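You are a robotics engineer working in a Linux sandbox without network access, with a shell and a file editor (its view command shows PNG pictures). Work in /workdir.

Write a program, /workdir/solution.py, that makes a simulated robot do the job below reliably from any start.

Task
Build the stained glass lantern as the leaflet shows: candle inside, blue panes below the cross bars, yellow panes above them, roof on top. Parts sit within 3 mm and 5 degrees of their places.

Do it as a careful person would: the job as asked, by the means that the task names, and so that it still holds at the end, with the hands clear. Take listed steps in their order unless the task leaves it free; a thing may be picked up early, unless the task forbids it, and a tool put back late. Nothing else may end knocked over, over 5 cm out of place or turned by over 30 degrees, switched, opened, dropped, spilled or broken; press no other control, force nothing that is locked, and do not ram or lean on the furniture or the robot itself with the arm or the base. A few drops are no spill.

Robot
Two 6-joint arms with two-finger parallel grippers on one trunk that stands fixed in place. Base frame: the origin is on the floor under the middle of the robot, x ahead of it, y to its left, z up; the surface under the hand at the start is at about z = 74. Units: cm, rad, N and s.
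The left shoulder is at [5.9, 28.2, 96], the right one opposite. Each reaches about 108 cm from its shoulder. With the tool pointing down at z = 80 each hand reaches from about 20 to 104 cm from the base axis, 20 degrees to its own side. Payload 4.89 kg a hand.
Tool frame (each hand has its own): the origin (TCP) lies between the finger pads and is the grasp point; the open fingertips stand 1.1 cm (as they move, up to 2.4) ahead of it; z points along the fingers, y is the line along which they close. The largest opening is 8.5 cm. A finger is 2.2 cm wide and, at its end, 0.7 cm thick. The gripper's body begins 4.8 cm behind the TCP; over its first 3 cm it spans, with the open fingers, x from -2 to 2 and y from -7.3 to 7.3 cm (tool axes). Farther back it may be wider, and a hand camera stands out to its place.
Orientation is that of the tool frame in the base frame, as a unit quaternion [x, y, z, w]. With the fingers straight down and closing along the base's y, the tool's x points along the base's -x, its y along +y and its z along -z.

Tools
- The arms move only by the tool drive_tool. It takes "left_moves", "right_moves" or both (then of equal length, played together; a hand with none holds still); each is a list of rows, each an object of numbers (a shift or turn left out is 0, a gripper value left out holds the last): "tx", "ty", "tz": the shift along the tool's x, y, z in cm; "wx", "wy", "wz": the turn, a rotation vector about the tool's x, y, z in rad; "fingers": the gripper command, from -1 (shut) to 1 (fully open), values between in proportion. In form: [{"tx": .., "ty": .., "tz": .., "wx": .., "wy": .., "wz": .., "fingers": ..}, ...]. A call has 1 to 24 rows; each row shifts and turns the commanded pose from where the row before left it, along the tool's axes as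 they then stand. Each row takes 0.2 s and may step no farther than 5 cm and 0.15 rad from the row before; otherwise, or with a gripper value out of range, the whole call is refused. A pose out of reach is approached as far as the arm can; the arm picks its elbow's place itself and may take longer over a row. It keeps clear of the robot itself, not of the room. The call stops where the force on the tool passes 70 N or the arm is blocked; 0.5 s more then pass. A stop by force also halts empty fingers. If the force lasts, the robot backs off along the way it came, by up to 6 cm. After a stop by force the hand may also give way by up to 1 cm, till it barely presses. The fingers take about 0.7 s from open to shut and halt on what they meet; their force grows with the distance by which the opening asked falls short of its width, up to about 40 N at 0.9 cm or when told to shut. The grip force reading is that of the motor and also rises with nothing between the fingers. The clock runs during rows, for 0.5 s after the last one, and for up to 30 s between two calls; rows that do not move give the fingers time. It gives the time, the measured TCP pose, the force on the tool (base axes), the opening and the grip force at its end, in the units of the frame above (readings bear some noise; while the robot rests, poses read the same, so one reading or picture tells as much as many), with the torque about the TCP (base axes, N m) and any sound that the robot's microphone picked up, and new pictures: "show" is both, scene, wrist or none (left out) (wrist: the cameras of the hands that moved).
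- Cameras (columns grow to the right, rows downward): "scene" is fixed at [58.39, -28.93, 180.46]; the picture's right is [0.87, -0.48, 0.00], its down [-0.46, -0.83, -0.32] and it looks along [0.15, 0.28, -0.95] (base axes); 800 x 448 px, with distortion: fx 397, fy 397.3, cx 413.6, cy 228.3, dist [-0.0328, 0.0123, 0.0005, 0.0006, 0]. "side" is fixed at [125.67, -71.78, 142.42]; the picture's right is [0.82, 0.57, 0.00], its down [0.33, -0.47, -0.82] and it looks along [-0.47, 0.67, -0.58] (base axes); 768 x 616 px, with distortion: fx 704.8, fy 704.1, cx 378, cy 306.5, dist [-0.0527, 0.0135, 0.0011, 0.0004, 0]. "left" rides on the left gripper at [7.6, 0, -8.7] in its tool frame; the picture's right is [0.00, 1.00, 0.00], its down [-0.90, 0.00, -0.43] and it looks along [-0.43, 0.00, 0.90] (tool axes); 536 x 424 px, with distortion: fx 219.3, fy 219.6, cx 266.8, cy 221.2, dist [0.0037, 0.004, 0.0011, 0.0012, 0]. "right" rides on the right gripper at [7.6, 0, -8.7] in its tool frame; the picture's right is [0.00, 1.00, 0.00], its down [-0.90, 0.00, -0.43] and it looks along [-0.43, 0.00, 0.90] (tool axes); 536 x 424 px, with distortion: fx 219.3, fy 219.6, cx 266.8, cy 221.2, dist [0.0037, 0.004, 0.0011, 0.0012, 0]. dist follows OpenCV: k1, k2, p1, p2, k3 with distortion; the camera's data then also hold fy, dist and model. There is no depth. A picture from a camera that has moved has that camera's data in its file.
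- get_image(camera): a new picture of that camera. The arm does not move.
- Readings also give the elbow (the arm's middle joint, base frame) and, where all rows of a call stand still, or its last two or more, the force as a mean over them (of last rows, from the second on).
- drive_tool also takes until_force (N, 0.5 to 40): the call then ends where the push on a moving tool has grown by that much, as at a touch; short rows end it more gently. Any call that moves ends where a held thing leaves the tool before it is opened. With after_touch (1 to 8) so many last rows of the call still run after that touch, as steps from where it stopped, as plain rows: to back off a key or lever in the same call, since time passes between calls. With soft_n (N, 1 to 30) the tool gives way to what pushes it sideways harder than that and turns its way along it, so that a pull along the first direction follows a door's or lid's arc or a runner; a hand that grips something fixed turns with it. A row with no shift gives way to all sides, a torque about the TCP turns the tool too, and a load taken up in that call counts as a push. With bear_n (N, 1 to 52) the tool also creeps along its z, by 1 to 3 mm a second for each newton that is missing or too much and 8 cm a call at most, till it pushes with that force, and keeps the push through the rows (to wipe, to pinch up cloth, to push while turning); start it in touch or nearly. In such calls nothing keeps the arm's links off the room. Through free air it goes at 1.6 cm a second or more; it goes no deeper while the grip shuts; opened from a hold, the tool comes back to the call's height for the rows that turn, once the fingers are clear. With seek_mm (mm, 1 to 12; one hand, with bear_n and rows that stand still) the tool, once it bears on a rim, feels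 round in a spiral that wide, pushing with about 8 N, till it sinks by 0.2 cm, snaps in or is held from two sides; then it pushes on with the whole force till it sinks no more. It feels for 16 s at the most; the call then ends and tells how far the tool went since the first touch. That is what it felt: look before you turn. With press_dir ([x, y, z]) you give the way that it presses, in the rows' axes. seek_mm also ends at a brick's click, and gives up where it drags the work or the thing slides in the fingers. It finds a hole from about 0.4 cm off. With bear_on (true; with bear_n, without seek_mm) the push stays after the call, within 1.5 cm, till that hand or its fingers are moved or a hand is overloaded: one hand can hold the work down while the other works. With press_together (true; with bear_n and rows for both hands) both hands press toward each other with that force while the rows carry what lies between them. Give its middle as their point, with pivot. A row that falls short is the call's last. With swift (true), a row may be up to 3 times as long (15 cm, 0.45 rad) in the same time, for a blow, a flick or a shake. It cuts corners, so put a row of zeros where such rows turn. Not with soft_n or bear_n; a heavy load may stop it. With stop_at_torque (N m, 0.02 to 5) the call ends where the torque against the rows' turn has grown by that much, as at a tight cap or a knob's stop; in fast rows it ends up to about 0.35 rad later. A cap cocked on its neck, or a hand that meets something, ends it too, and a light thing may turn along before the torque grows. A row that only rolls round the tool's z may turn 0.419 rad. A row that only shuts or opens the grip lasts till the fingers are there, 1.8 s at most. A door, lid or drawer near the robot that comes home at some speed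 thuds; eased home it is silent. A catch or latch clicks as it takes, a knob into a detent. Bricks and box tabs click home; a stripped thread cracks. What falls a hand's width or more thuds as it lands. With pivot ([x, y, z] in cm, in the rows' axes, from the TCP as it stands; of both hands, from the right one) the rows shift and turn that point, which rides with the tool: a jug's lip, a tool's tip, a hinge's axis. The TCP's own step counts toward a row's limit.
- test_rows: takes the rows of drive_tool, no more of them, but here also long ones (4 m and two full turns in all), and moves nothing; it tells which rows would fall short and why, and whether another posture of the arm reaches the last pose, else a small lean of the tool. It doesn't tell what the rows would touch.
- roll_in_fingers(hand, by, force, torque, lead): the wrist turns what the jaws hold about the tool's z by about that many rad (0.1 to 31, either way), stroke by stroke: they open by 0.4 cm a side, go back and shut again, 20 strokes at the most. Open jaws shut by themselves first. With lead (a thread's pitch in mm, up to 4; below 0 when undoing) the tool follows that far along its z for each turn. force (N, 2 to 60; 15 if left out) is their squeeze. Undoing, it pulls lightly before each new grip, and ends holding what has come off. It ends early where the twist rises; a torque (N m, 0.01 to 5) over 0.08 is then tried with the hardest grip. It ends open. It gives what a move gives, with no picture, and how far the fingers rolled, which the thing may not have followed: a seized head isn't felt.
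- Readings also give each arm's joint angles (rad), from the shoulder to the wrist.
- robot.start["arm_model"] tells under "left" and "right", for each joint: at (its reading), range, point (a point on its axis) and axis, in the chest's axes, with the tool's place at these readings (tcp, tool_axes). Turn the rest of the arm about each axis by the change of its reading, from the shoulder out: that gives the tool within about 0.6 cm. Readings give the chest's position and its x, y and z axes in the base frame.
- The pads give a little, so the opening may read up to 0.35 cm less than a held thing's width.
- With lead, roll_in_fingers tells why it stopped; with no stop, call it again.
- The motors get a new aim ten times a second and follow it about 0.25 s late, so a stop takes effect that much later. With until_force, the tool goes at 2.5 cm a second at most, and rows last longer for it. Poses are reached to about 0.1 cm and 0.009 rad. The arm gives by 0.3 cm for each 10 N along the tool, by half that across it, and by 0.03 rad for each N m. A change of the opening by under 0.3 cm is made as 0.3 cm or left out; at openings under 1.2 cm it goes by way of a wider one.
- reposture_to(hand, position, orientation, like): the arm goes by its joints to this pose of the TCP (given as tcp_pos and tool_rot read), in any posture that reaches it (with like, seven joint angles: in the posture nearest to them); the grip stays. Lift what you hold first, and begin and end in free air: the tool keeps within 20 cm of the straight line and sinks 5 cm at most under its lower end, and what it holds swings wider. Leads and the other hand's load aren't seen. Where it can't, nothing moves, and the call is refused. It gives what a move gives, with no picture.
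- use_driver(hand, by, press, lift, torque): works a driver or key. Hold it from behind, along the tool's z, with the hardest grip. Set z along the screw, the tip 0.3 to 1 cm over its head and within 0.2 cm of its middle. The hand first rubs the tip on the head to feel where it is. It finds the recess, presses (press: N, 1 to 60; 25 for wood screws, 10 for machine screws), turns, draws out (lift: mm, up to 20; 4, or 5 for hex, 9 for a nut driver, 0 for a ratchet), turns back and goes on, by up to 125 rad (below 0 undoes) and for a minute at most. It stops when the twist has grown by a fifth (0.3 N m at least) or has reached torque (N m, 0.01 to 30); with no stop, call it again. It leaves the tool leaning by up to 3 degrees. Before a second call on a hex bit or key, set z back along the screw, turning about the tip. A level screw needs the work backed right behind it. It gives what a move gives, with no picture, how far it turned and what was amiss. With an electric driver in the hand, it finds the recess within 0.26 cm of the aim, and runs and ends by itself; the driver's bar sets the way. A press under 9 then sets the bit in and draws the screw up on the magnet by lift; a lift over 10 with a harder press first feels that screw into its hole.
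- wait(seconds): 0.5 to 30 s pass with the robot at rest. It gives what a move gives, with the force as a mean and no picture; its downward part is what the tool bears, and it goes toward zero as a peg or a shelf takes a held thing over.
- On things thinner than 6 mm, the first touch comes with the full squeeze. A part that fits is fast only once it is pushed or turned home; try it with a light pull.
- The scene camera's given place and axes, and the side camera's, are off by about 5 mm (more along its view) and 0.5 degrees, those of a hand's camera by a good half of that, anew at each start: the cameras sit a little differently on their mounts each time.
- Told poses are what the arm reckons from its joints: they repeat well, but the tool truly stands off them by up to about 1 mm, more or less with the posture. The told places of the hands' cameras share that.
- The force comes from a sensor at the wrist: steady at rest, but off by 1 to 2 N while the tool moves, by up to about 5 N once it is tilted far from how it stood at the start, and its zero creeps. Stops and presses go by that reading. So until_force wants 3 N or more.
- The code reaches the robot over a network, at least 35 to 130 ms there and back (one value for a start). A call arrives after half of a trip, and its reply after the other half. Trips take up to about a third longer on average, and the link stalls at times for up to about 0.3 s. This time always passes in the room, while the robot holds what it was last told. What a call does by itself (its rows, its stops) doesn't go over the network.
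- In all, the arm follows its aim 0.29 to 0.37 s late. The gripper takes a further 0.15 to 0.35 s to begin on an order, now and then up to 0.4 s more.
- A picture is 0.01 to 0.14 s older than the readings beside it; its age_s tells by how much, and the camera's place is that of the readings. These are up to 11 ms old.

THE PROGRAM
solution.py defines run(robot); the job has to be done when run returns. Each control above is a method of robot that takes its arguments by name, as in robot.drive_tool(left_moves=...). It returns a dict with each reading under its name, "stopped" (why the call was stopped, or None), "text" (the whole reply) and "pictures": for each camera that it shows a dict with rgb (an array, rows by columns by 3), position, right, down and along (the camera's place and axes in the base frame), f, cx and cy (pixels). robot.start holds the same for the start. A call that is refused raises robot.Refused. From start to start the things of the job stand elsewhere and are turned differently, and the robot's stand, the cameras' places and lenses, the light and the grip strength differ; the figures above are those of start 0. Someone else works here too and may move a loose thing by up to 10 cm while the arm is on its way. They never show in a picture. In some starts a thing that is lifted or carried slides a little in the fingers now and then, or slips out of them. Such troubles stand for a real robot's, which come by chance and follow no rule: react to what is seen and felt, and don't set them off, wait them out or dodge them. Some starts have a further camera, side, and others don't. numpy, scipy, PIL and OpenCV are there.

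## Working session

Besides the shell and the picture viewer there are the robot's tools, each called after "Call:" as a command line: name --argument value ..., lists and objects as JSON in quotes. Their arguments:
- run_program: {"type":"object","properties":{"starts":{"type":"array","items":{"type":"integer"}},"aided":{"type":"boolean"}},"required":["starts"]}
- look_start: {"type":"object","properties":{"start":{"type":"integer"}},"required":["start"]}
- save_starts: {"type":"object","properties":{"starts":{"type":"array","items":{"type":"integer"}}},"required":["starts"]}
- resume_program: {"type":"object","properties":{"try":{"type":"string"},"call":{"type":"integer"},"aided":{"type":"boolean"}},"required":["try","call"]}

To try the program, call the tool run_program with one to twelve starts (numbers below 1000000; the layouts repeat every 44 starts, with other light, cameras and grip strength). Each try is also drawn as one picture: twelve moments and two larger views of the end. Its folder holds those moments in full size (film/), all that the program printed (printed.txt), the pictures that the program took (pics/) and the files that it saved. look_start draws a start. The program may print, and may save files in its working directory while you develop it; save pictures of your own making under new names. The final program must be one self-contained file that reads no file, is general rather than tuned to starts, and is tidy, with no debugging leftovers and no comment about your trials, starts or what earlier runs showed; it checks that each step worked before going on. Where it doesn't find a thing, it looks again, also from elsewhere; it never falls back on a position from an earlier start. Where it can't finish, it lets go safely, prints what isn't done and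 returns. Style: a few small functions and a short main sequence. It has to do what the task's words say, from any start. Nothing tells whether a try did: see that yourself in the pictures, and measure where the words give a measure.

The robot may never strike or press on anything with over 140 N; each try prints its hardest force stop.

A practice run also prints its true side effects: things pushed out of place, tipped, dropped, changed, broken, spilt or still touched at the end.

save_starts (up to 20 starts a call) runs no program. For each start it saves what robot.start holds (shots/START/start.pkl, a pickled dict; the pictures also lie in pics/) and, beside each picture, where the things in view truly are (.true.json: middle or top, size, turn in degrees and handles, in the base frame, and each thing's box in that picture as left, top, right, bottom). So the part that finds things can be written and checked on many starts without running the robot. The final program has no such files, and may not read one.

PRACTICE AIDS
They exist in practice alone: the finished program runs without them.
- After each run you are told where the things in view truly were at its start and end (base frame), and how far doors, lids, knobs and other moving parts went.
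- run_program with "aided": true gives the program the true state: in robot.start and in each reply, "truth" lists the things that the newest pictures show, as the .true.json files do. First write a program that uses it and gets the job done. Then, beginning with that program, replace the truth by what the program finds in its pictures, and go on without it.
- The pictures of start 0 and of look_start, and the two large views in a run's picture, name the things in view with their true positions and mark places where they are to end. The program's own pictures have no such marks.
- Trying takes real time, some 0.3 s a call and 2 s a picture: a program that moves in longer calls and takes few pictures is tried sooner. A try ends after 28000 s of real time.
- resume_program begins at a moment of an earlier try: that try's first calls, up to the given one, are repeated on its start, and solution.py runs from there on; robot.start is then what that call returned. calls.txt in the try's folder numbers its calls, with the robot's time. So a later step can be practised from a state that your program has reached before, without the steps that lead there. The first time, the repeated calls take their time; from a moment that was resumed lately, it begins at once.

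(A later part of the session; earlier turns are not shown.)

```bash
cd /workdir/dev; cat p3_arm.py
```

```text
# ---------------------------------------------------------------- moving

DOWN = np.diag([-1.0, 1, -1, 1])
CAMERA = np.array([7.6, 0, -8.7])
OPEN = 8.5
MARGIN = 1.3


def pointing(x=0, y=0, z=0, yaw=0, lean=0):
    """A tool pose that points down and leans about its closing line."""
    return flat(x, y, z, yaw) @ DOWN @ pose(turn=(0, lean, 0))


def raised(T, height):
    return flat(z=height) @ T


def split(T):
    """A tool pose as place, swing away from straight down, and twist about the upright."""
    swing = unit(np.cross((0, 0, -1), T[:3, 2])) * np.arccos(np.clip(-T[2, 2], -1, 1))
    upright = pose(turn=-swing) @ T @ DOWN
    return np.r_[T[:3, 3], swing[:2], np.arctan2(upright[1, 0], upright[0, 0])]


def joined(rows):
    """The tool poses that split into these rows."""
    poses = flat(*rows[:, :3].T, rows[:, 5]) @ DOWN
    poses[:, :3, :3] = Rotation.from_rotvec(rows[:, [3, 4, 4]] * (1, 1, 0)).as_matrix() @ poses[:, :3, :3]
    return list(poses)


def between(start, end, step, turn=0.13):
    """Evenly spaced tool poses after start, up to end."""
    a, b = split(start), split(end)
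    count = int(max(norm((b - a)[:3]) / step, norm((b - a)[3:]) / turn)) + 1
    return joined(a + (b - a) * np.arange(1, count + 1)[:, None] / count)


class Arm:
    def __init__(self, robot, side, things):
        self.robot, self.side, self.things = robot, side, things
        model = robot.start["arm_model"][side]
        self.base = np.add(robot.start["chest position"], model["point"][0])
        self.offset = 13.3 if side == "right" else -13.3
        self.other = self.held = self.hold = None
        self.mount, self.calibrated, self.wood = np.eye(4), False, None
        self.read(robot.start)
        self.aim = self.T

    def read(self, reply):
        self.T = pose(reply[self.side + "_tcp_pos"], Rotation.from_quat(reply[self.side + "_tool_rot"]).as_rotvec())
        self.opening, self.force = reply[self.side + "_width"], np.array(reply[self.side + "_wrist_force"])
        if self.held:
            self.held.T = self.T @ self.hold

    def hand(self, T=None, opening=None):
        opening = self.opening if opening is None else opening
        return Thing("hand", gripper(round(min(max(opening, 0), OPEN), 1)), self.T if T is None else T)

    def look(self):
        picture = self.robot.get_image(camera=self.side)["pictures"][self.side]
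        view = View(picture, self, [self.hand(), self.other.hand()])
        DBG.view(view, picture)  #D
        return view

    def joints(self, T):
        """The reach left over at this tool pose (below 0: none), and the places of the wrist's joints."""
        wrist = T[:3, 3] - 24.2 * T[:3, 2]
        x, y, _ = wrist - self.base
        heading = np.arctan2(y, x) - np.arcsin(self.offset / max(np.hypot(x, y), 14))
        across = np.array([-np.sin(heading), np.cos(heading), 0])
        link = np.cross(T[:3, 2], across)
        elbow_side = wrist - 10 * unit(link)
        forearm = elbow_side - self.offset * across
        awkward = norm(link) < 0.4 or T[:3, 0] @ unit(link) > 0.95 or abs(split(T)[5]) > 2.6
        return -1 if awkward else 81.3 - norm(forearm - self.base), np.array([wrist, elbow_side, forearm])

    def room(self, T, opening=None, without=(), loaded=False):
        """The clearance of the arm at this tool pose, counted up to 2 cm; below 0 if out of reach."""
        spare, joints = self.joints(T)
        if spare < 0:
            return -9
        movers = [self.hand(T, opening)]
        if loaded and self.held:
            movers.append(Thing("load", self.held.shape, T @ self.hold))
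        least = min(2, joints[:, 2].min() - TABLE - 8, *[mover.bottom - TABLE for mover in movers])
        if self.other not in without:
            other = self.other.hand()
            least = min(least, movers[0].gap(other, 4.5) - 2.5, movers[-1].gap(other),
                        norm(joints[:, None] - self.other.joints(self.other.T)[1], axis=2).min() - 14)
        for thing in self.things:
            if thing is not self.held and thing not in without and least > -0.5:
                least = min(least, *[m.gap(thing) for m in movers])
                if thing.shape.half[2] > 4:
                    least = min(least, thing.shape.distance(carry(inv(thing.T), joints)).min() - 6.5)
        return least

    def fits(self, T, opening, rise, without=(), least=0.08):
        """Whether the hand can come straight down to this pose from `rise` above it."""
        heights = np.r_[0, np.linspace(rise, 0, int(rise / 2.5) + 1, endpoint=False)]
        return (self.joints(raised(T, rise))[0] > 10 * least
                and all(self.room(raised(T, h), opening, without) > least + 0.02 * h for h in heights))

    def drive(self, poses, **options):
        """Leads the tool through the poses; tells whether it got to the last one without a stop."""
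        for first in range(0, len(poses), 24):
            line = [self.aim, *poses[first:first + 24]]
            steps = [inv(a) @ b for a, b in zip(line, line[1:])]
            rows = [dict(zip(("tx", "ty", "tz", "wx", "wy", "wz"), map(float, (*s[:3, 3], *turn_of(s))))) for s in steps]
            reply = self.robot.drive_tool(**{self.side + "_moves": rows}, **options)
            self.read(reply)
            self.aim = line[-1]
            DBG.drive(self, reply, options)  #D
            if reply["stopped"] or "out of reach" in reply["text"]:
                self.aim = self.T
                return False
        return True

    def move(self, goal, step=4.8):
        self.follow(between(self.aim, goal, step))

    def follow(self, poses):
        self.drive(poses)
        self.check_hold()
        if norm(self.T[:3, 3] - poses[-1][:3, 3]) > 1:
            raise Setback(f"the {self.side} hand was stopped on its way")

    def check_hold(self):
        if self.held and self.opening < self.width - min(0.5, 0.6 * self.width):
            part, self.held = self.held, None
            self.things.remove(part)
            raise Lost(f"the {part.name} slipped out of the {self.side} hand")

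    def lower(self, legs, force=4):
        """Goes down along (pose, step) legs until something is touched; gives the height left to go."""
        poses = [self.aim]
        for goal, step in legs:
            poses += between(poses[-1], goal, step)
        aimed = poses[-1]
        if not self.drive(poses[1:], until_force=force):
            self.aim = raised(aimed, self.T[2, 3] - aimed[2, 3])
        self.check_hold()
        return self.T[2, 3] - aimed[2, 3]

    def settle(self, goal, point, within):
        """Comes down on the pose so that a point of the tool frame stands as exactly as the arm allows."""
        for _ in range(4):
            self.aim = self.T
            self.follow(between(self.aim, raised(goal, 0.4), 1.5) + between(raised(goal, 0.4), goal, 0.25))
            miss = carry(self.T, point) - carry(goal, point)
            if norm(miss[:2]) < within:
                break
        DBG.note("   settle miss", miss, _)  #D

    def grip(self, opening):
        self.read(self.robot.drive_tool(**{self.side + "_moves": [{"fingers": 2 * opening / OPEN - 1}]}))
        DBG.note("   grip", self.side, opening, "->", self.opening, "F", self.force)  #D

    def travel(self, goal, opening=None):
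        """Goes to the pose by a free way; an empty hand then has the opening asked for."""
        change = 0 if self.held or opening is None else opening - self.opening
        if change < -0.3:
            self.grip(opening)
        for T in self.route(goal):
            self.move(T, 3.5 if self.held else 4.8)
        if change > 0.3:
            self.grip(opening)

    def route(self, goal):
        """The corners of a short free way, picked from poses straight above both ends and scattered between them."""
        ends = [(T, min(MARGIN, self.room(T, loaded=True)) - 0.2) for T in (self.aim, goal)]

        def free(T):
            wanted = min(MARGIN, *[least + 0.12 * norm((T - end)[:3, 3]) for end, least in ends])
            return self.room(T, loaded=True) > max(wanted, -0.4)

        def passable(a, b):
            poses = between(a, b, 1.3, 0.12)
            return all(map(free, poses[3::4] + poses[1::4] + poses[::2]))

        if passable(self.aim, goal):
            return [goal]
        first, last = ([end, *takewhile(lambda T: self.room(T, loaded=True) > least, between(end, raised(end, 24), 2))] for end, least in ends)
        a, b, random = split(self.aim), split(goal), np.random.default_rng(0)
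        scattered = a + (b - a) * random.uniform(-0.3, 1.3, (240, 1)).clip(0, 1) + random.normal((-3, 0, 5, 0, 0, 0), (8, 8, 6, 0.1, 0.1, 0.3), (240, 6))
        nodes = first + last + list(filter(free, joined(scattered)))
        places = np.array([split(T) for T in nodes]) * (1, 1, 1.3, 12, 12, 6)
        cost, sure = norm(places[:, None] - places, axis=2) + 5, np.zeros((len(nodes),) * 2, bool)
        end = len(first)
        sure[:end, :end] = sure[end:end + len(last), end:end + len(last)] = True
        for _ in range(2500):
            following, way = dijkstra(cost, indices=end, return_predecessors=True)[1], [0]
            while following[way[-1]] >= 0:
                way.append(following[way[-1]])
            for i, j in zip(way, way[1:]):
                if not sure[i, j] and not passable(nodes[i], nodes[j]):
                    cost[i, j] = cost[j, i] = 0
                    break
                sure[i, j] = sure[j, i] = True
            else:
                if way[-1] == end:
                    return [nodes[i] for i in way[1:]]
                break
        raise Setback(f"the {self.side} hand finds no free way")
```

```bash
cd /workdir/dev; cat p4_task.py
```

```text
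# ---------------------------------------------------------------- what each part needs

Grip = namedtuple("Grip", "T width opening give cost")
Kind = namedtuple("Kind", "shape colour turn grips steady")
Seat = namedtuple("Seat", "name T entry")


def grips(width, slack, height, yaws, leans, shift=0, give=0.5, cost=0):
    """Grips with the pads' middle at a height on the part; `give` is how far they may stay off the floor."""
    return [Grip(flat(yaw=yaw) @ pointing(shift, 0, height, 0, lean) @ pose((0, 0, 0.9 - tips(width))), width,
                 min(OPEN, width + 2 * slack), give, cost + 2 * abs(lean))
            for yaw, lean in product(yaws, np.radians(leans))]


def lying(shape):
    """The pose in which the shape lies on its side on z = 0, with its middle over the origin."""
    points = carry(pose(turn=(QUARTER, 0, 0)), shape.points)
    return pose((*-points.mean(0)[:2], -points[:, 2].min()), (QUARTER, 0, 0))


ALL_ROUND, FOUR_WAYS = np.arange(24) * np.pi / 12, np.arange(4) * QUARTER
ACROSS, ENDWISE = FOUR_WAYS[::2], FOUR_WAYS[1::2]
LEANS, SLANTED, ON_SIDE = (0, -12, 12, -24, 24), (-45, 45), (-90, 90)
PANE_GRIPS = (grips(0.3, 0.75, 4.3, ACROSS, LEANS[:3]) + grips(0.3, 0.75, 4.9, ACROSS, LEANS + (-7, 7), cost=0.1)
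              + grips(0.3, 0.75, 4.3, ACROSS, (0,), -0.4, cost=0.2) + grips(0.3, 0.75, 4.9, ACROSS, (0,), -0.5, cost=0.3)
              + grips(0.3, 0.75, 3.3, ACROSS, (-30, -35, -40, -45, -55), -3.0) + grips(6.9, 0.5, 2.7, ENDWISE, ON_SIDE, give=1.3))
POST_GRIPS = grips(1.4, 0.9, 11.8, FOUR_WAYS, (0,))
POST_GRIPS += [grip for height in (7.5, 4, 10.5) for grip in grips(1.4, 0.7, height, FOUR_WAYS, ON_SIDE, give=1.0)]
BAR_GRIPS = [grip for slack, shift in product((0.6, 0.3), (0, -0.7, 0.7, -1.8, 1.8))
             for grip in grips(0.9, slack, 1.0, ACROSS, LEANS[:3], shift, cost=abs(shift) + 1.2 - 2 * slack)]
BAR_GRIPS += [grip for slack, shift in product((0.6, 0.3), (0, -0.5, 0.5, -0.9, 0.9))
              for grip in grips(6.9, slack, 1.0, ENDWISE, LEANS[:3], shift, cost=4 + abs(shift) - 2 * slack)]
KINDS = {
    "foot": Kind(FOOT, DARK, QUARTER, [
        grip._replace(T=flat(yaw=side) @ flat(y=3.17) @ grip.T) for side in FOUR_WAYS for yaw in ACROSS for lean in (0, -18, 18, -32, 32)
        for grip in grips(2.85, 0.68, 3.62 + abs(lean) / 70, [yaw], [lean], shift=-0.5 * np.sign(lean))], True),
    "sleeve": Kind(SLEEVE, BRASS, 0, grips(4.0, 0.9, 2.15, ALL_ROUND, LEANS + SLANTED), True),
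    "candle": Kind(CANDLE, WHITE, 0, grips(3.4, 0.7, 4.05, ALL_ROUND, LEANS + SLANTED), True),
    "post": Kind(POST, STEEL, QUARTER, POST_GRIPS, False),
    "blue pane": Kind(PANES[BLUE], BLUE, np.pi, PANE_GRIPS, False),
    "yellow pane": Kind(PANES[YELLOW], YELLOW, np.pi, PANE_GRIPS, False),
    "cross bar": Kind(BAR, GREY, np.pi, BAR_GRIPS, True),
    "roof": Kind(ROOF, COPPER, QUARTER, grips(2.2, 1.0, 5.3, ALL_ROUND, LEANS[:3]), True),
}
LEAFLET = ([Seat("sleeve", flat(z=2.6), 3.2)], [Seat("candle", flat(z=3.0), 5.4)],
           [Seat("post", flat(x, y, 0.8), 3.2) for x, y in CORNERS],
           *[[Seat(name, flat(x, y, z, yaw), 15.8) for x, y, yaw in SIDES]
             for name, z in (("blue pane", 3.2), ("cross bar", 8.6), ("yellow pane", 9.6))],
           [Seat("roof", flat(z=14.65), 15.8)])
LEVEL = np.array([1, 1, 0, 0, 0, 0.1])
MOUNT = np.array([0.25, 0.25, 0.35, 0.005, 0.005, 0.005])
SEEN, BORNE_OUT = 0.15, 0.3
REACH = 82.5
TRIES = (((-0.3, 0.5), 0.09, [(0, 0), (0.2, 0), (-0.2, 0)]),  # how the hand is turned to be measured, the doubt in slides, nudges
         ((0.4, 0.6), 0.04, [(0, 0), (0, 0.2), (0, -0.2), (0.45, 0), (-0.45, 0)]),
         ((-0.4, -0.2), 0, [(0, 0), (0.2, 0.2), (-0.2, -0.2), (0.2, -0.2), (-0.2, 0.2), (0.45, 0), (-0.45, 0)]))


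class Bench:
    """The table as the cameras have shown it, and the two arms that work on it."""

    def __init__(self, robot):
        self.things, self.racks, self.lantern, self.missed = [], [], [], []
        self.surveys, self.sure = 0, False
        self.left, self.right = Arm(robot, "left", self.things), Arm(robot, "right", self.things)
        self.left.other, self.right.other = self.right, self.left

    @property
    def foot(self):
        return self.lantern[0]

    @property
    def frame(self):
        return [thing for thing in self.lantern if thing.name in ("foot", "post")]

    @property
    def trays(self):
        return [rack[0] for rack in self.racks]

    @property
    def held(self):
        return [arm.held for arm in (self.left, self.right) if arm.held]

    def group(self, thing):
        """The thing and all that moves with it."""
        return next((group for group in (self.lantern, *self.racks) if thing in group), [thing])

    def lacking(self, name):
        return sum(seat.name == name for step in LEAFLET for seat in step) - sum(thing.name == name for thing in self.things)

    def miss(self, thing):
        self.missed.append(Thing(thing.name, thing.shape, thing.T))
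        raise Lost(f"the {thing.name} is not where it was")

    def add(self, name, T, shape=None):
        self.things.append(Thing(name, shape or KINDS[name].shape, T))
        return self.things[-1]

    def loose(self, name):
        return [thing for thing in self.things if thing.name == name and thing not in self.lantern]

    def floor(self, x, y):
        points = np.stack(np.broadcast_arrays(x, y, TABLE), -1)
        return TABLE + FLOOR * np.any([(abs(carry(inv(t.T), points)[..., :2]) < (10.3, 14)).all(-1) for t in self.trays], axis=0)

    def area(self, step, front=14, back=20, sides=23):
        """A grid of points on the table and the trays, out to these distances from the trays' middles."""
        right, left = (tray.T[:2, 3] for tray in self.trays)
        x, y = (a.ravel() for a in np.meshgrid(np.arange(min(left[0], right[0]) - front, left[0] + back, step),
                                               np.arange(right[1] - sides, left[1] + sides, step)))
        return np.c_[x, y, self.floor(x, y)]

    def park(self, arm):
        side = 1 if arm is self.left else -1
        tray = self.trays[side > 0].T[:3, 3]
        goal = pointing(tray[0] - 22, tray[1] + (18 if side > 0 else -4), TABLE + 26)
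        if norm(arm.T[:3, 3] - goal[:3, 3]) > 1:
            arm.travel(goal)

    @contextmanager
    def imagining(self, things):
        self.things += things
        try:
            yield
        finally:
            del self.things[len(self.things) - len(things):]


# ---------------------------------------------------------------- finding the parts

def overview(bench):
    """Pictures of the whole table from above everything on it, each time from other places."""
    left, right, views = bench.left, bench.right, []
    dx, dy, turn = ((0, 0, 0), (-3, 4, 0.3), (-1, -4, -0.25))[bench.surveys % 3]
    for arm, x, y, yaw, lean, wanted in (
            (right, 75, -42, 0, 0, 1), (right, 86, -44, 0.5, -0.26, 1),
            (left, 75, 16, 0, 0, 1), (left, 86, 14, 0, -0.26, 1), (left, 80, 0, 0, -0.26, 1), (left, 62, 26, 0, 0, 0),
            (right, 88, -26, 0, -0.26, 1), (right, 75, -26, 0, 0, 1), (right, 75, -8, 0, 0, 1), (right, 86, -8, 0, -0.26, 1),
            (right, 66, -36, 0, 0, 0)):
        arm.travel(pointing(x + dx, y + dy, TABLE + 28.5, yaw + turn, lean), OPEN)
        if wanted:
            views.append(arm.look())
            views[-1].hands += [Thing(part.name, part.shape, part.T) for part in bench.held]
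    for arm in (left, right):
        arm.wood = np.median([view.table_tint()[:2] for view in views if view.arm is arm], axis=0)
    bench.surveys += 1
    return views


def close_look(arm, point, distance, yaw, slant=0):
    """A picture of a point from about this distance, with the hand turned so and leaning as its reach needs."""
    outward = unit((point - arm.base) * (1, 1, 0))
    for farther, lean, turn in sorted(product((0, 4, 8, 12), (0, 0.2, 0.4, 0.6), (1, 0.6, 0.2)), key=lambda c: c[0] / 15 + c[1] - c[2]):
        T = pose(turn=lean * np.cross(outward, (0, 0, 1))) @ pointing(yaw=yaw * turn, lean=-slant)
        T[:3, 3] = point - T[:3, :3] @ (CAMERA + (distance + farther) * unit(np.array([-0.2 - slant, 0, 1])))
        if arm.room(T, OPEN) > 1.5:
            arm.travel(T, OPEN)
            return arm.look()
    raise Setback(f"the {arm.side} camera cannot get a close view")


def sweep(bench, name, views, count):
    """Looks all over the table for parts of a kind that are not known yet, and adds them."""
    kind, search, points, found = KINDS[name], Search(views, bench.things), bench.area(0.6), []
    rests = [np.eye(4)] + [lying(kind.shape)] * (bench.surveys > 1 and name not in ("foot", "roof", "cross bar"))
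    for rest in rests * (count > 0):
        upright, middle = rest[2, 2] > 0.9, carry(rest, kind.shape.middle)
        tint = np.mean([search.tinted(kind.colour, points + (0, 0, h * middle[2])) for h in (0.6, 1.1, 1.6)], axis=0)
        places = points[np.argsort(-tint)[:min(2500, (tint > 0.1).sum())]]
        yaws = np.arange(0, (kind.turn or 0.01) if upright else 2 * np.pi, 0.72 / (norm(kind.shape.half[:2]) if upright else kind.shape.radius))
        found += search.best(kind.shape, (flat(*places.T[..., None], yaws) @ rest).reshape(-1, 4, 4), 0.6, 2 * count + 2)
    added, missed = [], [thing.middle for thing in bench.missed if thing.name == name]
    for rating, T in sorted(found, key=lambda match: any(norm(carry(match[1], kind.shape.middle) - m) < 1.5 for m in missed) - match[0]):
        core = carry(T, (kind.shape.points + kind.shape.middle) / 2)
        if len(added) < count and rating > SEEN and all(t.shape.distance(carry(inv(t.T), core)).min() > -0.1 for t in bench.things):
            added.append(bench.add(name, T))
            locate(bench, added[-1], views)
    DBG.note("sweep", name, np.array([r for r, _ in sorted(found, key=lambda m: -m[0])][:count + 2]), [t.middle for t in added])  #D
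    return added


def find_trays(bench, views):
    """The trays are pale oblongs on the darker table; the roof may cover a corner of one."""
    search, found = Search(views, bench.lantern), []
    ground = np.array(list(product(np.arange(50, 115.0), np.arange(-85, 55.0), [TABLE + FLOOR])))
    plan = np.maximum(search.tinted(PLY, ground), search.tinted(COPPER, ground)).reshape(65, 140)
    x, y, yaw = (a.ravel() for a in np.meshgrid(np.arange(66, 96, 1.2), np.arange(-62, 30, 1.2), np.arange(-0.42, 0.43, 0.07)))
    poses = flat(x, y, TABLE, yaw)
    inside, outside = (map_coordinates(plan, (poses[:, :2, :2] @ TRAY.edges[::4, :2].T * size + poses[:, :2, 3:] - ground[0, :2, None])
                                       .swapaxes(0, 1), order=1).mean(1) for size in (0.88, 1.14))
    contrast = inside - outside
    for _ in range(2):
        T = poses[contrast.argmax()]
        near = around(T, T[:, 3], np.arange(-1.6, 1.7, 0.4), np.arange(-0.08, 0.09, 0.02))
        rating = search.rate(TRAY, near, 1.5)
        DBG.note("tray", round(rating.max(), 2), round(contrast.max(), 2), near[rating.argmax()][:2, 3])  #D
        if rating.max() < SEEN / 2:
            raise Setback("the two trays are not to be seen")
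        found.append(near[rating.argmax()])
        contrast[norm(poses[:, :2, 3] - T[:2, 3], axis=1) < 24] = -1
    bench.things[:] = bench.lantern + bench.held
    bench.racks = [[bench.add("tray", T, TRAY)] for T in sorted(found, key=lambda T: T[1, 3])]
    right, left = (tray.T[:2, 3] for tray in bench.trays)
    for x, y, height in ((left[0] + 35, left[1] + 55, 19), (right[0] + 14, right[1] - 56, 16), (left[0] + 58, left[1] - 10, 35)):
        bench.add("surroundings", flat(x, y, TABLE), Shape(box(30, 30, 0, height, edges=""), step=3))


def find_racked(bench, views):
    """The holders on each tray, and the posts or panes that stand in them."""
    search = Search(views, bench.things)
    for rack, slots, yaw, holder, names in ((bench.racks[0], POST_SLOTS, 0, POST_HOLDER, ["post"]),
                                            (bench.racks[1], PANE_SLOTS, QUARTER, PANE_HOLDER, ["blue pane", "yellow pane"])):
        slots = [rack[0].T @ flat(x, y, FLOOR, yaw) for x, y in slots]
        rack += [bench.add("holder", slot, holder) for slot in slots]
        changes = around(np.eye(4), rack[0].middle, np.arange(-1.2, 1.3, 0.2), np.arange(-3, 4) * 0.015)
        ratings = np.array([[search.rate(KINDS[name].shape, changes @ slot, 1) for name in names] for slot in slots])
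        best = ratings.max(1).sum(0).argmax()
        DBG.note("slots", ratings[..., best].T)  #D
        for slot, rating in sorted(zip(slots, ratings[..., best]), key=lambda pair: -pair[1].max()):
            if rating.max() > 0.7 * SEEN and bench.lacking(names[rating.argmax()]):
                rack.append(bench.add(names[rating.argmax()], slot))
        best_fit(rack, changes[best, None], 0.3 * LEVEL, rack[0].T, rack, views, bench.things)


def calibrate(bench, arm, views, group):
    """Finds how the camera really sits on its hand, from views of a group of things at different turns."""
    views, before, results = [view for view in views if view.arm is arm], group[0].T, []
    for offset in np.vstack([np.zeros(3), np.diag((0.4, 0.4, 0.6)), -np.diag((0.4, 0.4, 0.6))]):
        shift(group, before @ inv(group[0].T))
        for view in views:
            view.T = view.told @ pose(offset)
        fit(group, views, [Play(views, MOUNT), Play(group, 0.5 * LEVEL, group[0].T)], bench.things, (6, 5, 4, 3, 2, 1.5, 1.5))
        results.append((min(support(group, [view], bench.things) for view in views[-3:]), inv(views[0].told) @ views[0].T, group[0].T))
    score, mount, after = max(results, key=lambda result: result[0])
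    DBG.note("mount", arm.side, mount[:3, 3], turn_of(mount), np.array([r[0] for r in results]))  #D
    if score < BORNE_OUT:
        raise Lost(f"the {arm.side} camera's views do not agree")
    shift(group, after @ inv(group[0].T))
    arm.mount, arm.calibrated = mount, True
    for view in views:
        view.T = view.told @ mount


def shift(things, change):
    for thing in things:
        thing.T = change @ thing.T


def locate(bench, thing, views, reach=1.5):
    """Measures anew where a thing stands, with all that moves with it; tells whether it is still about there."""
    group, eye = bench.group(thing), views[0].T[:3, 3]
    search = Search(views, [t for t in bench.things if t not in group and t.name != "surroundings"
                            and norm(t.middle - eye) < norm(thing.middle - eye) + 0.5])
    size = norm(group[0].shape.half[:2])
    turns = np.arange(-3, 3.1) * 0.25 / size if KINDS[thing.name].turn or thing.T[2, 2] < 0.9 else [0]
    changes = around(np.eye(4), thing.middle, np.arange(-reach, reach + 0.01, 0.15), turns)
    moves = np.c_[changes[:, :2] @ np.r_[thing.middle, 1] - thing.middle[:2], changes[:, 1, 0] * size]
    rating = sum(search.rate(t.shape, changes @ t.T, 1.2) for t in group if t.name in KINDS) * (1 - 0.1 * norm(moves, axis=1))
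    before = thing.T  #D
    score = best_fit(group, changes[peaks(rating, moves, 4, 0.35)], 0.2 * LEVEL, flat(*thing.middle), group, views, bench.things)
    own = support(bench.frame if group is bench.lantern else [thing], views, bench.things)
    DBG.note("  locate", thing.name, "s %.2f %.2f" % (score, own), "at", thing.middle, "moved", (inv(before) @ thing.T)[:3, 3], "%.3f" % turn_of(thing.T @ inv(before))[2], DBG.error(thing))  #D
    DBG.shot("locate " + thing.name, views, [thing], bench)  #D
    return own > BORNE_OUT


def search_foot(bench, views):
    """Puts the lantern where the pictures show a foot."""
    built = bench.lantern
    bench.things[:] = [thing for thing in bench.things if thing not in built]
    for found in sweep(bench, "foot", views, 1):
        bench.things.remove(found)
        built += [found][len(built):]
        shift(built, max((found.T @ flat(yaw=yaw) @ inv(bench.foot.T) for yaw in FOUR_WAYS), key=lambda T: T[0, 0]))
    bench.things += built


def foot_views(bench):
    """Close views of the foot from three sides, which have to agree on its place."""
    views = []
    for yaw in (-1.2, 0, 1.2):
        views.append(close_look(bench.right, bench.foot.middle, 18, yaw))
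        locate(bench, bench.foot, views[-1:])
    if not bench.right.calibrated:
        calibrate(bench, bench.right, views, bench.lantern)
    if not locate(bench, bench.foot, views, 0.6):
        bench.miss(bench.foot)
    return views


def survey(bench):
    """Finds all that is on the table; the first time, also how the cameras sit."""
    for arm in (bench.left, bench.right)[:2 * len(bench.racks)]:
        bench.park(arm)
    views = overview(bench)
    find_trays(bench, views)
    sweep(bench, "roof", views, bench.lacking("roof"))
    find_racked(bench, views)
    if not bench.left.calibrated:
        views += [close_look(bench.left, carry(bench.trays[1].T, np.array([x, -4, 1])), 24, yaw) for x, yaw in ((2, -1.2), (-4, 0), (0, 1.0))]
        bench.park(bench.left)
        calibrate(bench, bench.left, views, bench.racks[1])
    if len(bench.lantern) < 4 or not locate(bench, bench.foot, views):
        search_foot(bench, views)
    if not bench.lantern:
        raise Lost("the foot is not to be seen")
    close = foot_views(bench)
    for view in views:
        view.T = view.told @ view.arm.mount
    views += close
    fit(bench.racks[0], views, [Play(bench.racks[0], 0.3 * LEVEL, bench.trays[0].T)], bench.things)
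    for name in ("sleeve", "candle", "post", "blue pane", "yellow pane", "cross bar"):
        sweep(bench, name, views, bench.lacking(name))
    DBG.shot("survey", views, [t for t in bench.things if t.name != "surroundings"], bench)  #D
    bench.sure = True
```

```bash
cd /workdir/dev; cat p5_build.py
```

```text
# ---------------------------------------------------------------- taking, passing and setting down

def hover(part, grip):
    """How far above its grip the hand stands when the fingers are just over the part."""
    return part.top - Thing("hand", gripper(grip.width), part.T @ grip.T).bottom + 1.5


def present_grip(arm):
    return Grip(inv(arm.hold), arm.width, max(1.3, arm.width + 1), 0, 0)


def takes(bench, arm, part):
    """The grips by which the arm can take the part as it lies, the best first."""
    lowest = min(part.bottom + 0.2, part.top - 0.4)
    for grip in sorted(KINDS[part.name].grips, key=lambda grip: grip.cost + 0.2 * abs(split(part.T @ grip.T)[5])):
        T = part.T @ grip.T
        if abs(T[2, 1]) < 0.1 and T[2, 2] < -0.55:
            lack = max(0, lowest - Thing("hand", gripper(grip.width), T).bottom)
            grip = grip._replace(T=inv(part.T) @ raised(T, lack))
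            if lack <= grip.give and arm.fits(part.T @ grip.T, grip.opening, hover(part, grip), [part]):
                yield grip


def shut(arm, grip):
    """Shuts the fingers; opens them again unless they find the grip's width."""
    arm.grip(0)
    found = -min(0.35, grip.width / 2) < arm.opening - grip.width < 0.15
    if not found:
        arm.grip(grip.opening)
    return found


def grasp(bench, arm, part, wanted):
    """Shuts the fingers on the part by a wanted grip, after a look from right above it."""
    for _ in range(3):
        grip = next(filter(wanted, takes(bench, arm, part)), None)
        if not grip:
            raise Setback(f"the {arm.side} hand cannot take the {part.name}")
        arm.travel(raised(part.T @ grip.T, hover(part, grip)), grip.opening)
        expected = part.T
        if not locate(bench, part, [arm.look()]):
            bench.miss(part)
        if norm(part.T - expected) < 0.5 and arm.fits(part.T @ grip.T, grip.opening, 0, [part], 0):
            break
    goal = part.T @ grip.T
    arm.settle(raised(goal, hover(part, grip) - 0.7), np.zeros(3), (grip.opening - grip.width) / 8)
    if arm.lower([(raised(goal, 0.8), 0.5), (goal, 0.25)], 6) < 0.25 and shut(arm, grip):
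        return grip
    arm.move(raised(goal, hover(part, grip)), 1)
    raise Setback(f"the {arm.side} hand missed the {part.name}")


def take_hold(arm, part, grip):
    """The pads square the part up; along them it stays where it was."""
    hold = inv(grip.T)
    hold[[0, 2], 3] = (inv(arm.T) @ part.T)[[0, 2], 3]
    arm.held, arm.hold, arm.width = part, hold, arm.opening


def pick(bench, arm, part, wanted):
    grip = grasp(bench, arm, part, wanted)
    bench.group(part).remove(part)
    take_hold(arm, part, grip)
    arm.follow(between(arm.aim, raised(arm.aim, 3.2), 0.8))


def release(arm, rise):
    arm.held = None
    arm.grip(max(1.3, arm.width + 1))
    arm.follow(between(arm.aim, raised(arm.aim, 1), 0.5) + between(raised(arm.aim, 1), raised(arm.aim, rise), 2))


def drawn_back(T, distance=8):
    return T @ pose((0, 0, -distance))


def meeting(bench, part, left, right):
    """A pose in the air at which both hands can hold the part, by the left's and the right's grip, or None."""
    across, up = unit(right.T[:3, 2] - left.T[:3, 2]), -unit(right.T[:3, 2] + left.T[:3, 2])
    between_hands = np.eye(4)
    between_hands[:3, :3] = np.cross(across, up), across, up
    between_hands = between_hands @ pose(-(left.T + right.T)[:3, 3] / 2)
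    for z, y, x, yaw in product((11, 16, 21, 26), (18, 12, 24, 6), (-5, -10, 0), (0, -0.35, 0.35)):
        T = flat(bench.trays[1].T[0, 3] + x, bench.foot.T[1, 3] + y, TABLE + z, yaw) @ between_hands
        if (all(arm.joints(drawn_back(T @ grip.T, back))[0] > 2 and arm.room(drawn_back(T @ grip.T, back), grip.opening, [arm.other, part]) > 1.6
                for back in (0, 8) for arm, grip in ((bench.right, right), (bench.left, left)))
                and all(thing is part or Thing("load", part.shape, T).gap(thing) > 1.6 for thing in bench.things)):
            return T


def relay(bench, part, giver, given, wanted, count):
    """So many hand-overs [(pose, grip)] that lead from this hand and grip to a wanted grip, or none."""
    taker, holding = giver.other, giver.hand(given.T, given.opening)
    for taken in sorted(KINDS[part.name].grips, key=lambda grip: grip.cost):
        if abs(taken.T[:3, 2] @ given.T[:3, 2] - 0.35) < 0.5 and holding.gap(taker.hand(taken.T, taken.opening)) > 0.35:
            onward = relay(bench, part, taker, taken, wanted, count - 1) if count > 1 else []
            if onward or (count == 1 and wanted(taken)):
                place = meeting(bench, part, *(given, taken)[::1 if taker is bench.right else -1])
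                if place is not None:
                    return [(place, taken), *onward]
    return []


def hand_over(bench, giver, place, grip):
    taker, part = giver.other, giver.held
    if giver.room(place @ inv(giver.hold), loaded=True) < 1.5:
        bench.park(taker)
    giver.travel(place @ inv(giver.hold))
    goal = part.T @ grip.T
    taker.travel(drawn_back(goal), grip.opening)
    DBG.note(" hand over", part.name, "to", taker.side, "at", part.middle, DBG.error(part))  #D
    DBG.shot("pass " + part.name, [taker.look()], [part], bench)  #D
    taker.move(drawn_back(goal, 5), 1)
    if not (taker.drive(between(taker.aim, goal, 0.4), until_force=6) and shut(taker, grip)):
        taker.move(drawn_back(goal), 1)
        raise Setback(f"the {taker.side} hand could not take the {part.name} over")
    take_hold(taker, part, grip)
    giver.held = None
    giver.grip(max(1.3, giver.width + 1))
    giver.move(drawn_back(giver.aim), 1)
    taker.check_hold()


def set_down(arm, spot):
    part, goal = arm.held, spot @ inv(arm.hold)
    arm.travel(raised(goal, 2))
    for _ in range(3):
        if arm.lower([(raised(goal, -0.4), 0.2)]) < 0.7:
            break
    part.T = spot
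    release(arm, hover(part, present_grip(arm)))


def spots(bench, part):
    """Free places to stand the part on, the handiest first."""
    room, near = Shape(box(*part.shape.half[:2] + 1.2, 0.3, 2 * part.shape.half[2])), (bench.foot.middle + bench.trays[1].middle) / 2
    for point in sorted(bench.area(1.5, 9, 14, 14), key=lambda p: norm(p - part.middle) / 2 + norm(p - near)):
        for yaw in np.arange(8) * np.pi / 4:
            probe = Thing(part.name, room, flat(*point, yaw))
            if all(thing is part or probe.gap(thing, 0.1) > 0.05 for thing in bench.things):
                yield Thing(part.name, part.shape, probe.T)


def restage(bench, parts, wanted, planned=()):
    """Stands one of the parts up where the right hand can take it by a wanted grip, even beside the planned things."""
    for part, arm in product(parts, (bench.right, bench.left)):
        bench.park(arm.other)
        grips = list(takes(bench, arm, part))

        def serves(grip, spot):
            return arm.fits(spot.T @ grip.T, grip.opening, 5, [part], 0.1)

        with bench.imagining(list(planned)):
            spot = next((spot for spot in islice(spots(bench, part), 1500 * bool(grips))
                         if any(serves(grip, spot) for grip in grips) and any(map(wanted, takes(bench, bench.right, spot)))), None)
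        if spot:
            DBG.note(" restage", part.name, part.middle, "by", arm.side, "to", spot.T[:3, 3], turn_of(spot.T)[2:])  #D
            pick(bench, arm, part, lambda grip: serves(grip, spot))
            set_down(arm, spot.T)
            return bench.park(bench.left)
    raise Setback(f"no hand can take a {parts[0].name}")


def put_away(bench, arm):
    """Stands what the hand holds on a free spot."""
    part, grip = arm.held, present_grip(arm)
    bench.park(arm.other)
    for spot in islice(spots(bench, part), 1500):
        if arm.fits(raised(spot.T @ grip.T, 0.6), grip.opening, 5) and any(takes(bench, bench.right, spot)):
            return set_down(arm, spot.T)
    raise Setback(f"there is no room to put the {part.name} down")


# ---------------------------------------------------------------- bringing the foot within reach

def slide(start, end):
    """Upright poses a centimetre apart."""
    return [T @ DOWN for T in between(start @ DOWN, end @ DOWN, 1, 0.08)]


def foot_path(bench):
    """A way between the trays to the nearest place where the right hand can reach all round the lantern."""
    foot = bench.foot.T

    def clearance(T):
        return min(Thing("foot", PLATE, T).gap(tray) for tray in bench.trays)

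    def length(a, b):
        return norm((b - a)[..., :2, 3], axis=-1) + 6 * norm((b - a)[..., :2, 0], axis=-1)

    poses = around(foot, foot[:, 3], np.arange(-24, 24.1, 1), np.arange(-6, 7) * 0.13)
    sites = poses[(norm(poses[:, :2, 3] - bench.right.base[:2], axis=1) < REACH - 1.5) & (poses[:, 0, 3] > bench.trays[0].T[0, 3] - 8)]
    least = min(0.4, clearance(foot) - 0.15)
    for site in islice((T for T in sites[np.argsort(length(foot, sites))] if clearance(T) > 0.8), 3):
        for via in poses[np.argsort(length(foot, poses) + length(poses, site) + 0.01 * length(foot, poses))][:4000]:
            if clearance(via) > least and all(clearance(T) > least for T in slide(foot, via) + slide(via, site)):
                return slide(foot, via) + slide(via, site)
    raise Setback("there is no way to bring the foot within reach")


def clear_way(bench, path):
    """Moves the parts that lie in the foot's way or could not be taken beside the finished lantern."""
    planned = [Thing("site", PLATE, T) for T in path] + [Thing("site", TOWER, path[-1])]
    for part in [part for name, kind in KINDS.items() if kind.steady for part in bench.loose(name)]:
        def takeable():
            return any(next(takes(bench, arm, part), None) for arm in (bench.right, bench.left))

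        with bench.imagining(planned):
            hemmed_in = part.gap(planned[-1], 7) < 7 and not takeable()
        if (hemmed_in and takeable()) or (len(path) > 1 and min(map(part.gap, planned)) < 0.6):
            restage(bench, [part], lambda grip: grip.cost < 1.5, planned)


def fetch_foot(bench):
    """Slides the foot nearer if the right arm could not build on it where it stands."""
    for _ in range(4):
        if norm(bench.foot.T[:2, 3] - bench.right.base[:2]) < REACH:
            return clear_way(bench, [bench.foot.T])
        path = foot_path(bench)
        clear_way(bench, path)
        for share, arm in product((1, 0.6, 0.3), (bench.right, bench.left)):
            way = path[:1 + int(share * len(path))]

            def reaches(grip):
                return all(arm.fits(T @ grip.T, grip.opening, 5, [*bench.lantern, arm.other]) for T in way[::-3])

            bench.park(arm.other)
            if any(map(reaches, takes(bench, arm, bench.foot))):
                grasp(bench, arm, bench.foot, reaches)
                DBG.note(" drag", bench.foot.middle, "to", way[-1][:3, 3], "turn", turn_of(way[-1] @ inv(bench.foot.T))[2:], arm.side, len(way))  #D
                hold, arm.width = inv(bench.foot.T) @ arm.aim, arm.opening
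                arm.drive([T @ hold for T in way], until_force=25)
                shift(bench.lantern, arm.T @ inv(hold) @ inv(bench.foot.T))
                shift(bench.lantern, flat(*bench.foot.T[:2, 3], TABLE, turn_of(bench.foot.T)[2]) @ inv(bench.foot.T))
                release(arm, 5)
                break
        bench.park(bench.left)
        foot_views(bench)
    raise Setback("the foot cannot be brought within reach")


# ---------------------------------------------------------------- fitting the parts

def landing(bench, seat, grip, errors=(0,), gaps=(0.08,)):
    """The part's pose on the foot, at a turn that lets the right hand lower it there by this grip, or None."""
    targets = [seat.T @ flat(yaw=yaw) for yaw in np.arange(0, 6.28, KINDS[seat.name].turn or np.pi / 6)]
    for least, target in product(gaps, sorted(targets, key=lambda T: abs(split(bench.foot.T @ T @ grip.T)[5]))):
        if grip.T[2, 2] < -0.85 and all(
                bench.right.fits(bench.foot.T @ target @ grip.T @ pose((error, 0, 0)), max(1.3, grip.width + 1),
                                 seat.entry - seat.T[2, 3] + 1.5, [bench.left, *bench.loose(seat.name)], least) for error in errors):
            return target


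def watch(bench, point, stations):
    """Brings the left camera to see the point about along the right hand's closing line, clear of that hand's stations."""
    left, right = bench.left, bench.right
    line, options = np.arctan2(*right.T[1::-1, 1]), []
    for bearing, rise, distance, roll in product(np.arange(0.6, 2.7, 0.2), (0.55, 0.75, 1.0), (20, 24, 29), (0, np.pi)):
        T = flat(*point, bearing + np.pi) @ pose(turn=(0, rise - QUARTER, 0)) @ DOWN @ pose(turn=(0, 0, np.pi - roll))
        T = T @ pose((0, 0, -distance), (0, 0.2, 0)) @ pose(-CAMERA)
        aside = np.arcsin(abs(np.sin(bearing - line)))
        options.append((aside + rise + distance / 20 + 0.3 * abs(bearing - 1.9) + 0.1 * roll, len(options), T))
    with bench.imagining([right.hand(T, OPEN / 2) for T in stations]):
        goal = next((T for _, _, T in sorted(options) if left.room(T, OPEN) > 1.9), None)
    if goal is None:
        raise Setback("the left camera finds no place to watch from")
    left.travel(goal, OPEN)


def check_lantern(bench):
    """A picture from the right camera, by which the lantern's place is set right unless the roof hides it."""
    view = bench.right.look()
    if bench.right.held.name != "roof" and not locate(bench, bench.foot, [view], 0.6):
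        bench.miss(bench.foot)
    return view


def side_view(bench):
    """A picture from the left camera, with the camera's pose set right by the lantern in it."""
    view = bench.left.look()
    changes = [view.T @ pose((x, y, 0)) @ inv(view.T) for x, y in ((0.25, 0), (-0.25, 0), (0, 0.25), (0, -0.25))]
    score = best_fit([view], changes, MOUNT * 0.6, None, bench.frame, [view], bench.things)
    DBG.note("  side s %.2f" % score, (inv(view.told @ view.arm.mount) @ view.T)[:3, 3])  #D
    return view if score > BORNE_OUT else bench.miss(bench.foot)


def measure(bench, doubt):
    """Measures the lantern and the part in the right hand against each other, from both cameras."""
    arm, part = bench.right, bench.right.held
    views, pads, size = [check_lantern(bench), side_view(bench)], arm.T @ pose((0, 0, tips(arm.width) - 0.9)), part.shape.radius
    before = part.T  #D
    slides = np.array(list(product(np.arange(-7, 8) * 0.16, repeat=3)))
    changes = np.array([pads @ pose((x, 0, z), (0, turn / size, 0)) @ inv(pads) for x, z, turn in slides])
    rating = Search(views, []).rate(part.shape, changes @ part.T, 1) * (1 - 0.1 * norm(slides, axis=1))
    in_hand = np.array([0.06, 0.01, 0.06, 0.002, 0.04 / size, 0.002])
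    score = best_fit([part], changes[peaks(rating, slides, 8, 0.3)], in_hand, pads, [part], views, bench.things, doubt)
    fit([*bench.frame, part], views, [Play(bench.lantern, 0.1 * LEVEL, flat(*bench.foot.middle)), Play([part], in_hand, pads),
                                      Play(views[:1], MOUNT / 10), Play(views[1:], MOUNT / 3)], bench.things, (1.5, 1.5))
    DBG.note("  measure", part.name, "s %.2f" % score, (inv(pads) @ part.T @ inv(before) @ pads)[:3, 3], turn_of(inv(pads) @ part.T @ inv(before) @ pads)[1:2], DBG.error(part), DBG.error(bench.foot))  #D
    DBG.shot("measure " + part.name, views, [*bench.frame, part], bench)  #D
    arm.hold = inv(arm.T) @ part.T
    if score < BORNE_OUT / 2:
        raise Setback(f"the {part.name} is not to be seen in the hand")


def insert(bench, seat):
    """Lowers the part in the right hand into its seat, feeling for the way in, and lets go."""
    arm, part, depth = bench.right, bench.right.held, seat.entry - seat.T[2, 3]
    target = landing(bench, seat, present_grip(arm), gaps=(0.08, -0.15))
    if target is None:
        raise Setback(f"the {part.name} cannot be fitted as it is held")

    def tool(height, nudge=(0, 0), turn=0):
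        return bench.foot.T @ target @ flat(z=height, yaw=turn) @ inv(arm.hold) @ pose((*nudge, 0))

    for facing, doubt, nudges in TRIES:
        twist = split(tool(0))[5]
        turns = np.linspace(np.clip(twist, *facing) - twist, 0, 4)
        turns *= all(arm.room(tool(depth + 1.5, turn=turn), without=[bench.left]) > 0.5 for turn in turns)
        stations = [tool(depth + 1.5, turn=turn) for turn in turns] + [tool(height) for height in (0, depth / 2, depth + 6)]
        if arm.room(stations[0]) < arm.room(stations[0], without=[bench.left]):
            bench.park(bench.left)
        arm.travel(stations[0])
        watch(bench, carry(bench.foot.T, np.array([*seat.T[:2, 3] / 2, max(5, seat.entry - 2)])), stations)
        measure(bench, doubt)
        if abs(turns[0]) > 0.3:
            arm.move(tool(depth + 1.5), 1)
            check_lantern(bench)
        for nudge in nudges:
            arm.settle(tool(depth + 0.5, nudge), arm.hold[:3, 3], 0.06)
            for force in (4, 8, 16):
                height = arm.T[2, 3] - tool(0)[2, 3]
                legs = [(tool(h, nudge), step) for h, step in ((depth - 0.7, 0.15), (0.5, 0.5), (-0.9, 0.15)) if h < min(height, depth)]
                left = arm.lower(legs, force) - 0.9
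                DBG.note("  lowered", part.name, "left %.2f of %.2f" % (left, depth), nudge, force, arm.force)  #D
                if left < 0.2 or (force > 4 and left > depth - 0.3):
                    break
            if left < min(1.3, 0.55 * depth):
                part.T = bench.foot.T @ target
                bench.lantern.append(part)
                return release(arm, hover(part, present_grip(arm)))
            arm.move(tool(depth + 0.9, nudge), 0.8)
    raise Setback(f"the {part.name} does not go in")


def press_home(bench):
    """Presses on the part just fitted with the fingertips, which tells whether it stands at its height."""
    arm, part = bench.right, bench.lantern[-1]
    arm.grip(max(0, arm.width - 1.4))
    top = next(T for T in between(arm.aim, raised(arm.aim, -9), 0.04) if arm.hand(T).gap(part) < 0)
    for force in (4, 10, 20):
        left = arm.lower([(raised(top, -0.9), 0.15)], force) - 0.9
        DBG.note("  pressed", part.name, "left %.2f" % left, force, arm.force, DBG.error(part))  #D
        if left < 0.15:
            break
    arm.move(raised(top, 1.5), 0.8)
    DBG.shot("seated " + part.name, [bench.left.look()], [part], bench)  #D
    DBG.note("  seated", part.name, DBG.error(part))  #D
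    arm.move(raised(top, max(thing.top for thing in bench.lantern) - part.top + 3), 2)
    if abs(left) > 0.6:
        bench.lantern.remove(part)
        bench.miss(part)


def fetch(bench, seat):
    """Gets a part for the seat into the right hand, by a grip that can fit it: directly, or by way of the left hand."""
    def wanted(grip):
        return landing(bench, seat, grip, (0,) if KINDS[seat.name].steady else (-0.3, 0.3)) is not None

    parts = sorted(bench.loose(seat.name), key=lambda part: norm(part.middle - bench.right.base))
    if not parts:
        raise Lost(f"no {seat.name} is to be seen")
    for _ in range(3):
        for part in parts * (not bench.held):
            if any(map(wanted, takes(bench, bench.right, part))):
                DBG.note("install", part.name, part.middle, "to", seat.T[:3, 3])  #D
                return pick(bench, bench.right, part, wanted)
        if not KINDS[seat.name].steady:
            return pass_on(bench, parts, wanted)
        restage(bench, parts, wanted)
    raise Setback(f"the {seat.name} cannot be brought within reach")


def pass_on(bench, parts, wanted):
    """Passes one of the parts from hand to hand until the right hand has it by a wanted grip."""
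    for (count, arm), part in product(((1, bench.left), (2, bench.right), (3, bench.left)), parts):
        def leads_on(grip):
            return relay(bench, part, arm, grip, wanted, count)

        if not bench.held:
            bench.park(arm.other)
            if any(map(leads_on, takes(bench, arm, part))):
                DBG.note("install", part.name, part.middle, "by", arm.side, count)  #D
                pick(bench, arm, part, leads_on)
        steps = leads_on(present_grip(arm)) if arm.held is part else []
        for giver, (place, grip) in zip((arm, arm.other, arm), steps):
            hand_over(bench, giver, place, grip)
        if steps:
            return
    raise Setback(f"no hand can bring a {parts[0].name}")


def install(bench, seat):
    for arm in (bench.left, bench.right):
        if arm.held and KINDS[arm.held.name].steady:
            put_away(bench, arm)
    if not bench.left.held:
        bench.park(bench.left)
    if len(bench.lantern) == 1:
        fetch_foot(bench)
    fetch(bench, seat)
    insert(bench, seat)
    press_home(bench)


def persist(bench, step, *details):
    """Tries a step several times; whenever something is lost, the table is surveyed first."""
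    for _ in range(7):
        try:
            if not bench.sure:
                survey(bench)
            return step(bench, *details)
        except (Setback, bench.left.robot.Refused) as setback:
            DBG.note("SETBACK", setback)  #D
            bench.sure, trouble = bench.sure and not isinstance(setback, Lost), setback
    raise Setback(trouble)


def clear_hands(bench):
    """Puts down what is held and takes both hands away from the work."""
    for arm in (bench.left, bench.right)[:2 * len(bench.racks)]:
        with suppress(Setback):
            if arm.held:
                put_away(bench, arm)
            bench.park(arm)


def run(robot):
    bench = Bench(robot)
    try:
        persist(bench, fetch_foot)
        for step in LEAFLET:
            for seat in sorted(step, key=lambda seat: -norm((bench.foot.T @ seat.T)[:3, 3] - bench.left.base)):
                persist(bench, install, seat)
        print("The lantern is built.")
    except Setback as trouble:
        undone = [seat.name for step in LEAFLET for seat in step][max(0, len(bench.lantern) - 1):]
        print(f"Stopped: {trouble}. Not fitted: {', '.join(undone)}.")
    clear_hands(bench)
```

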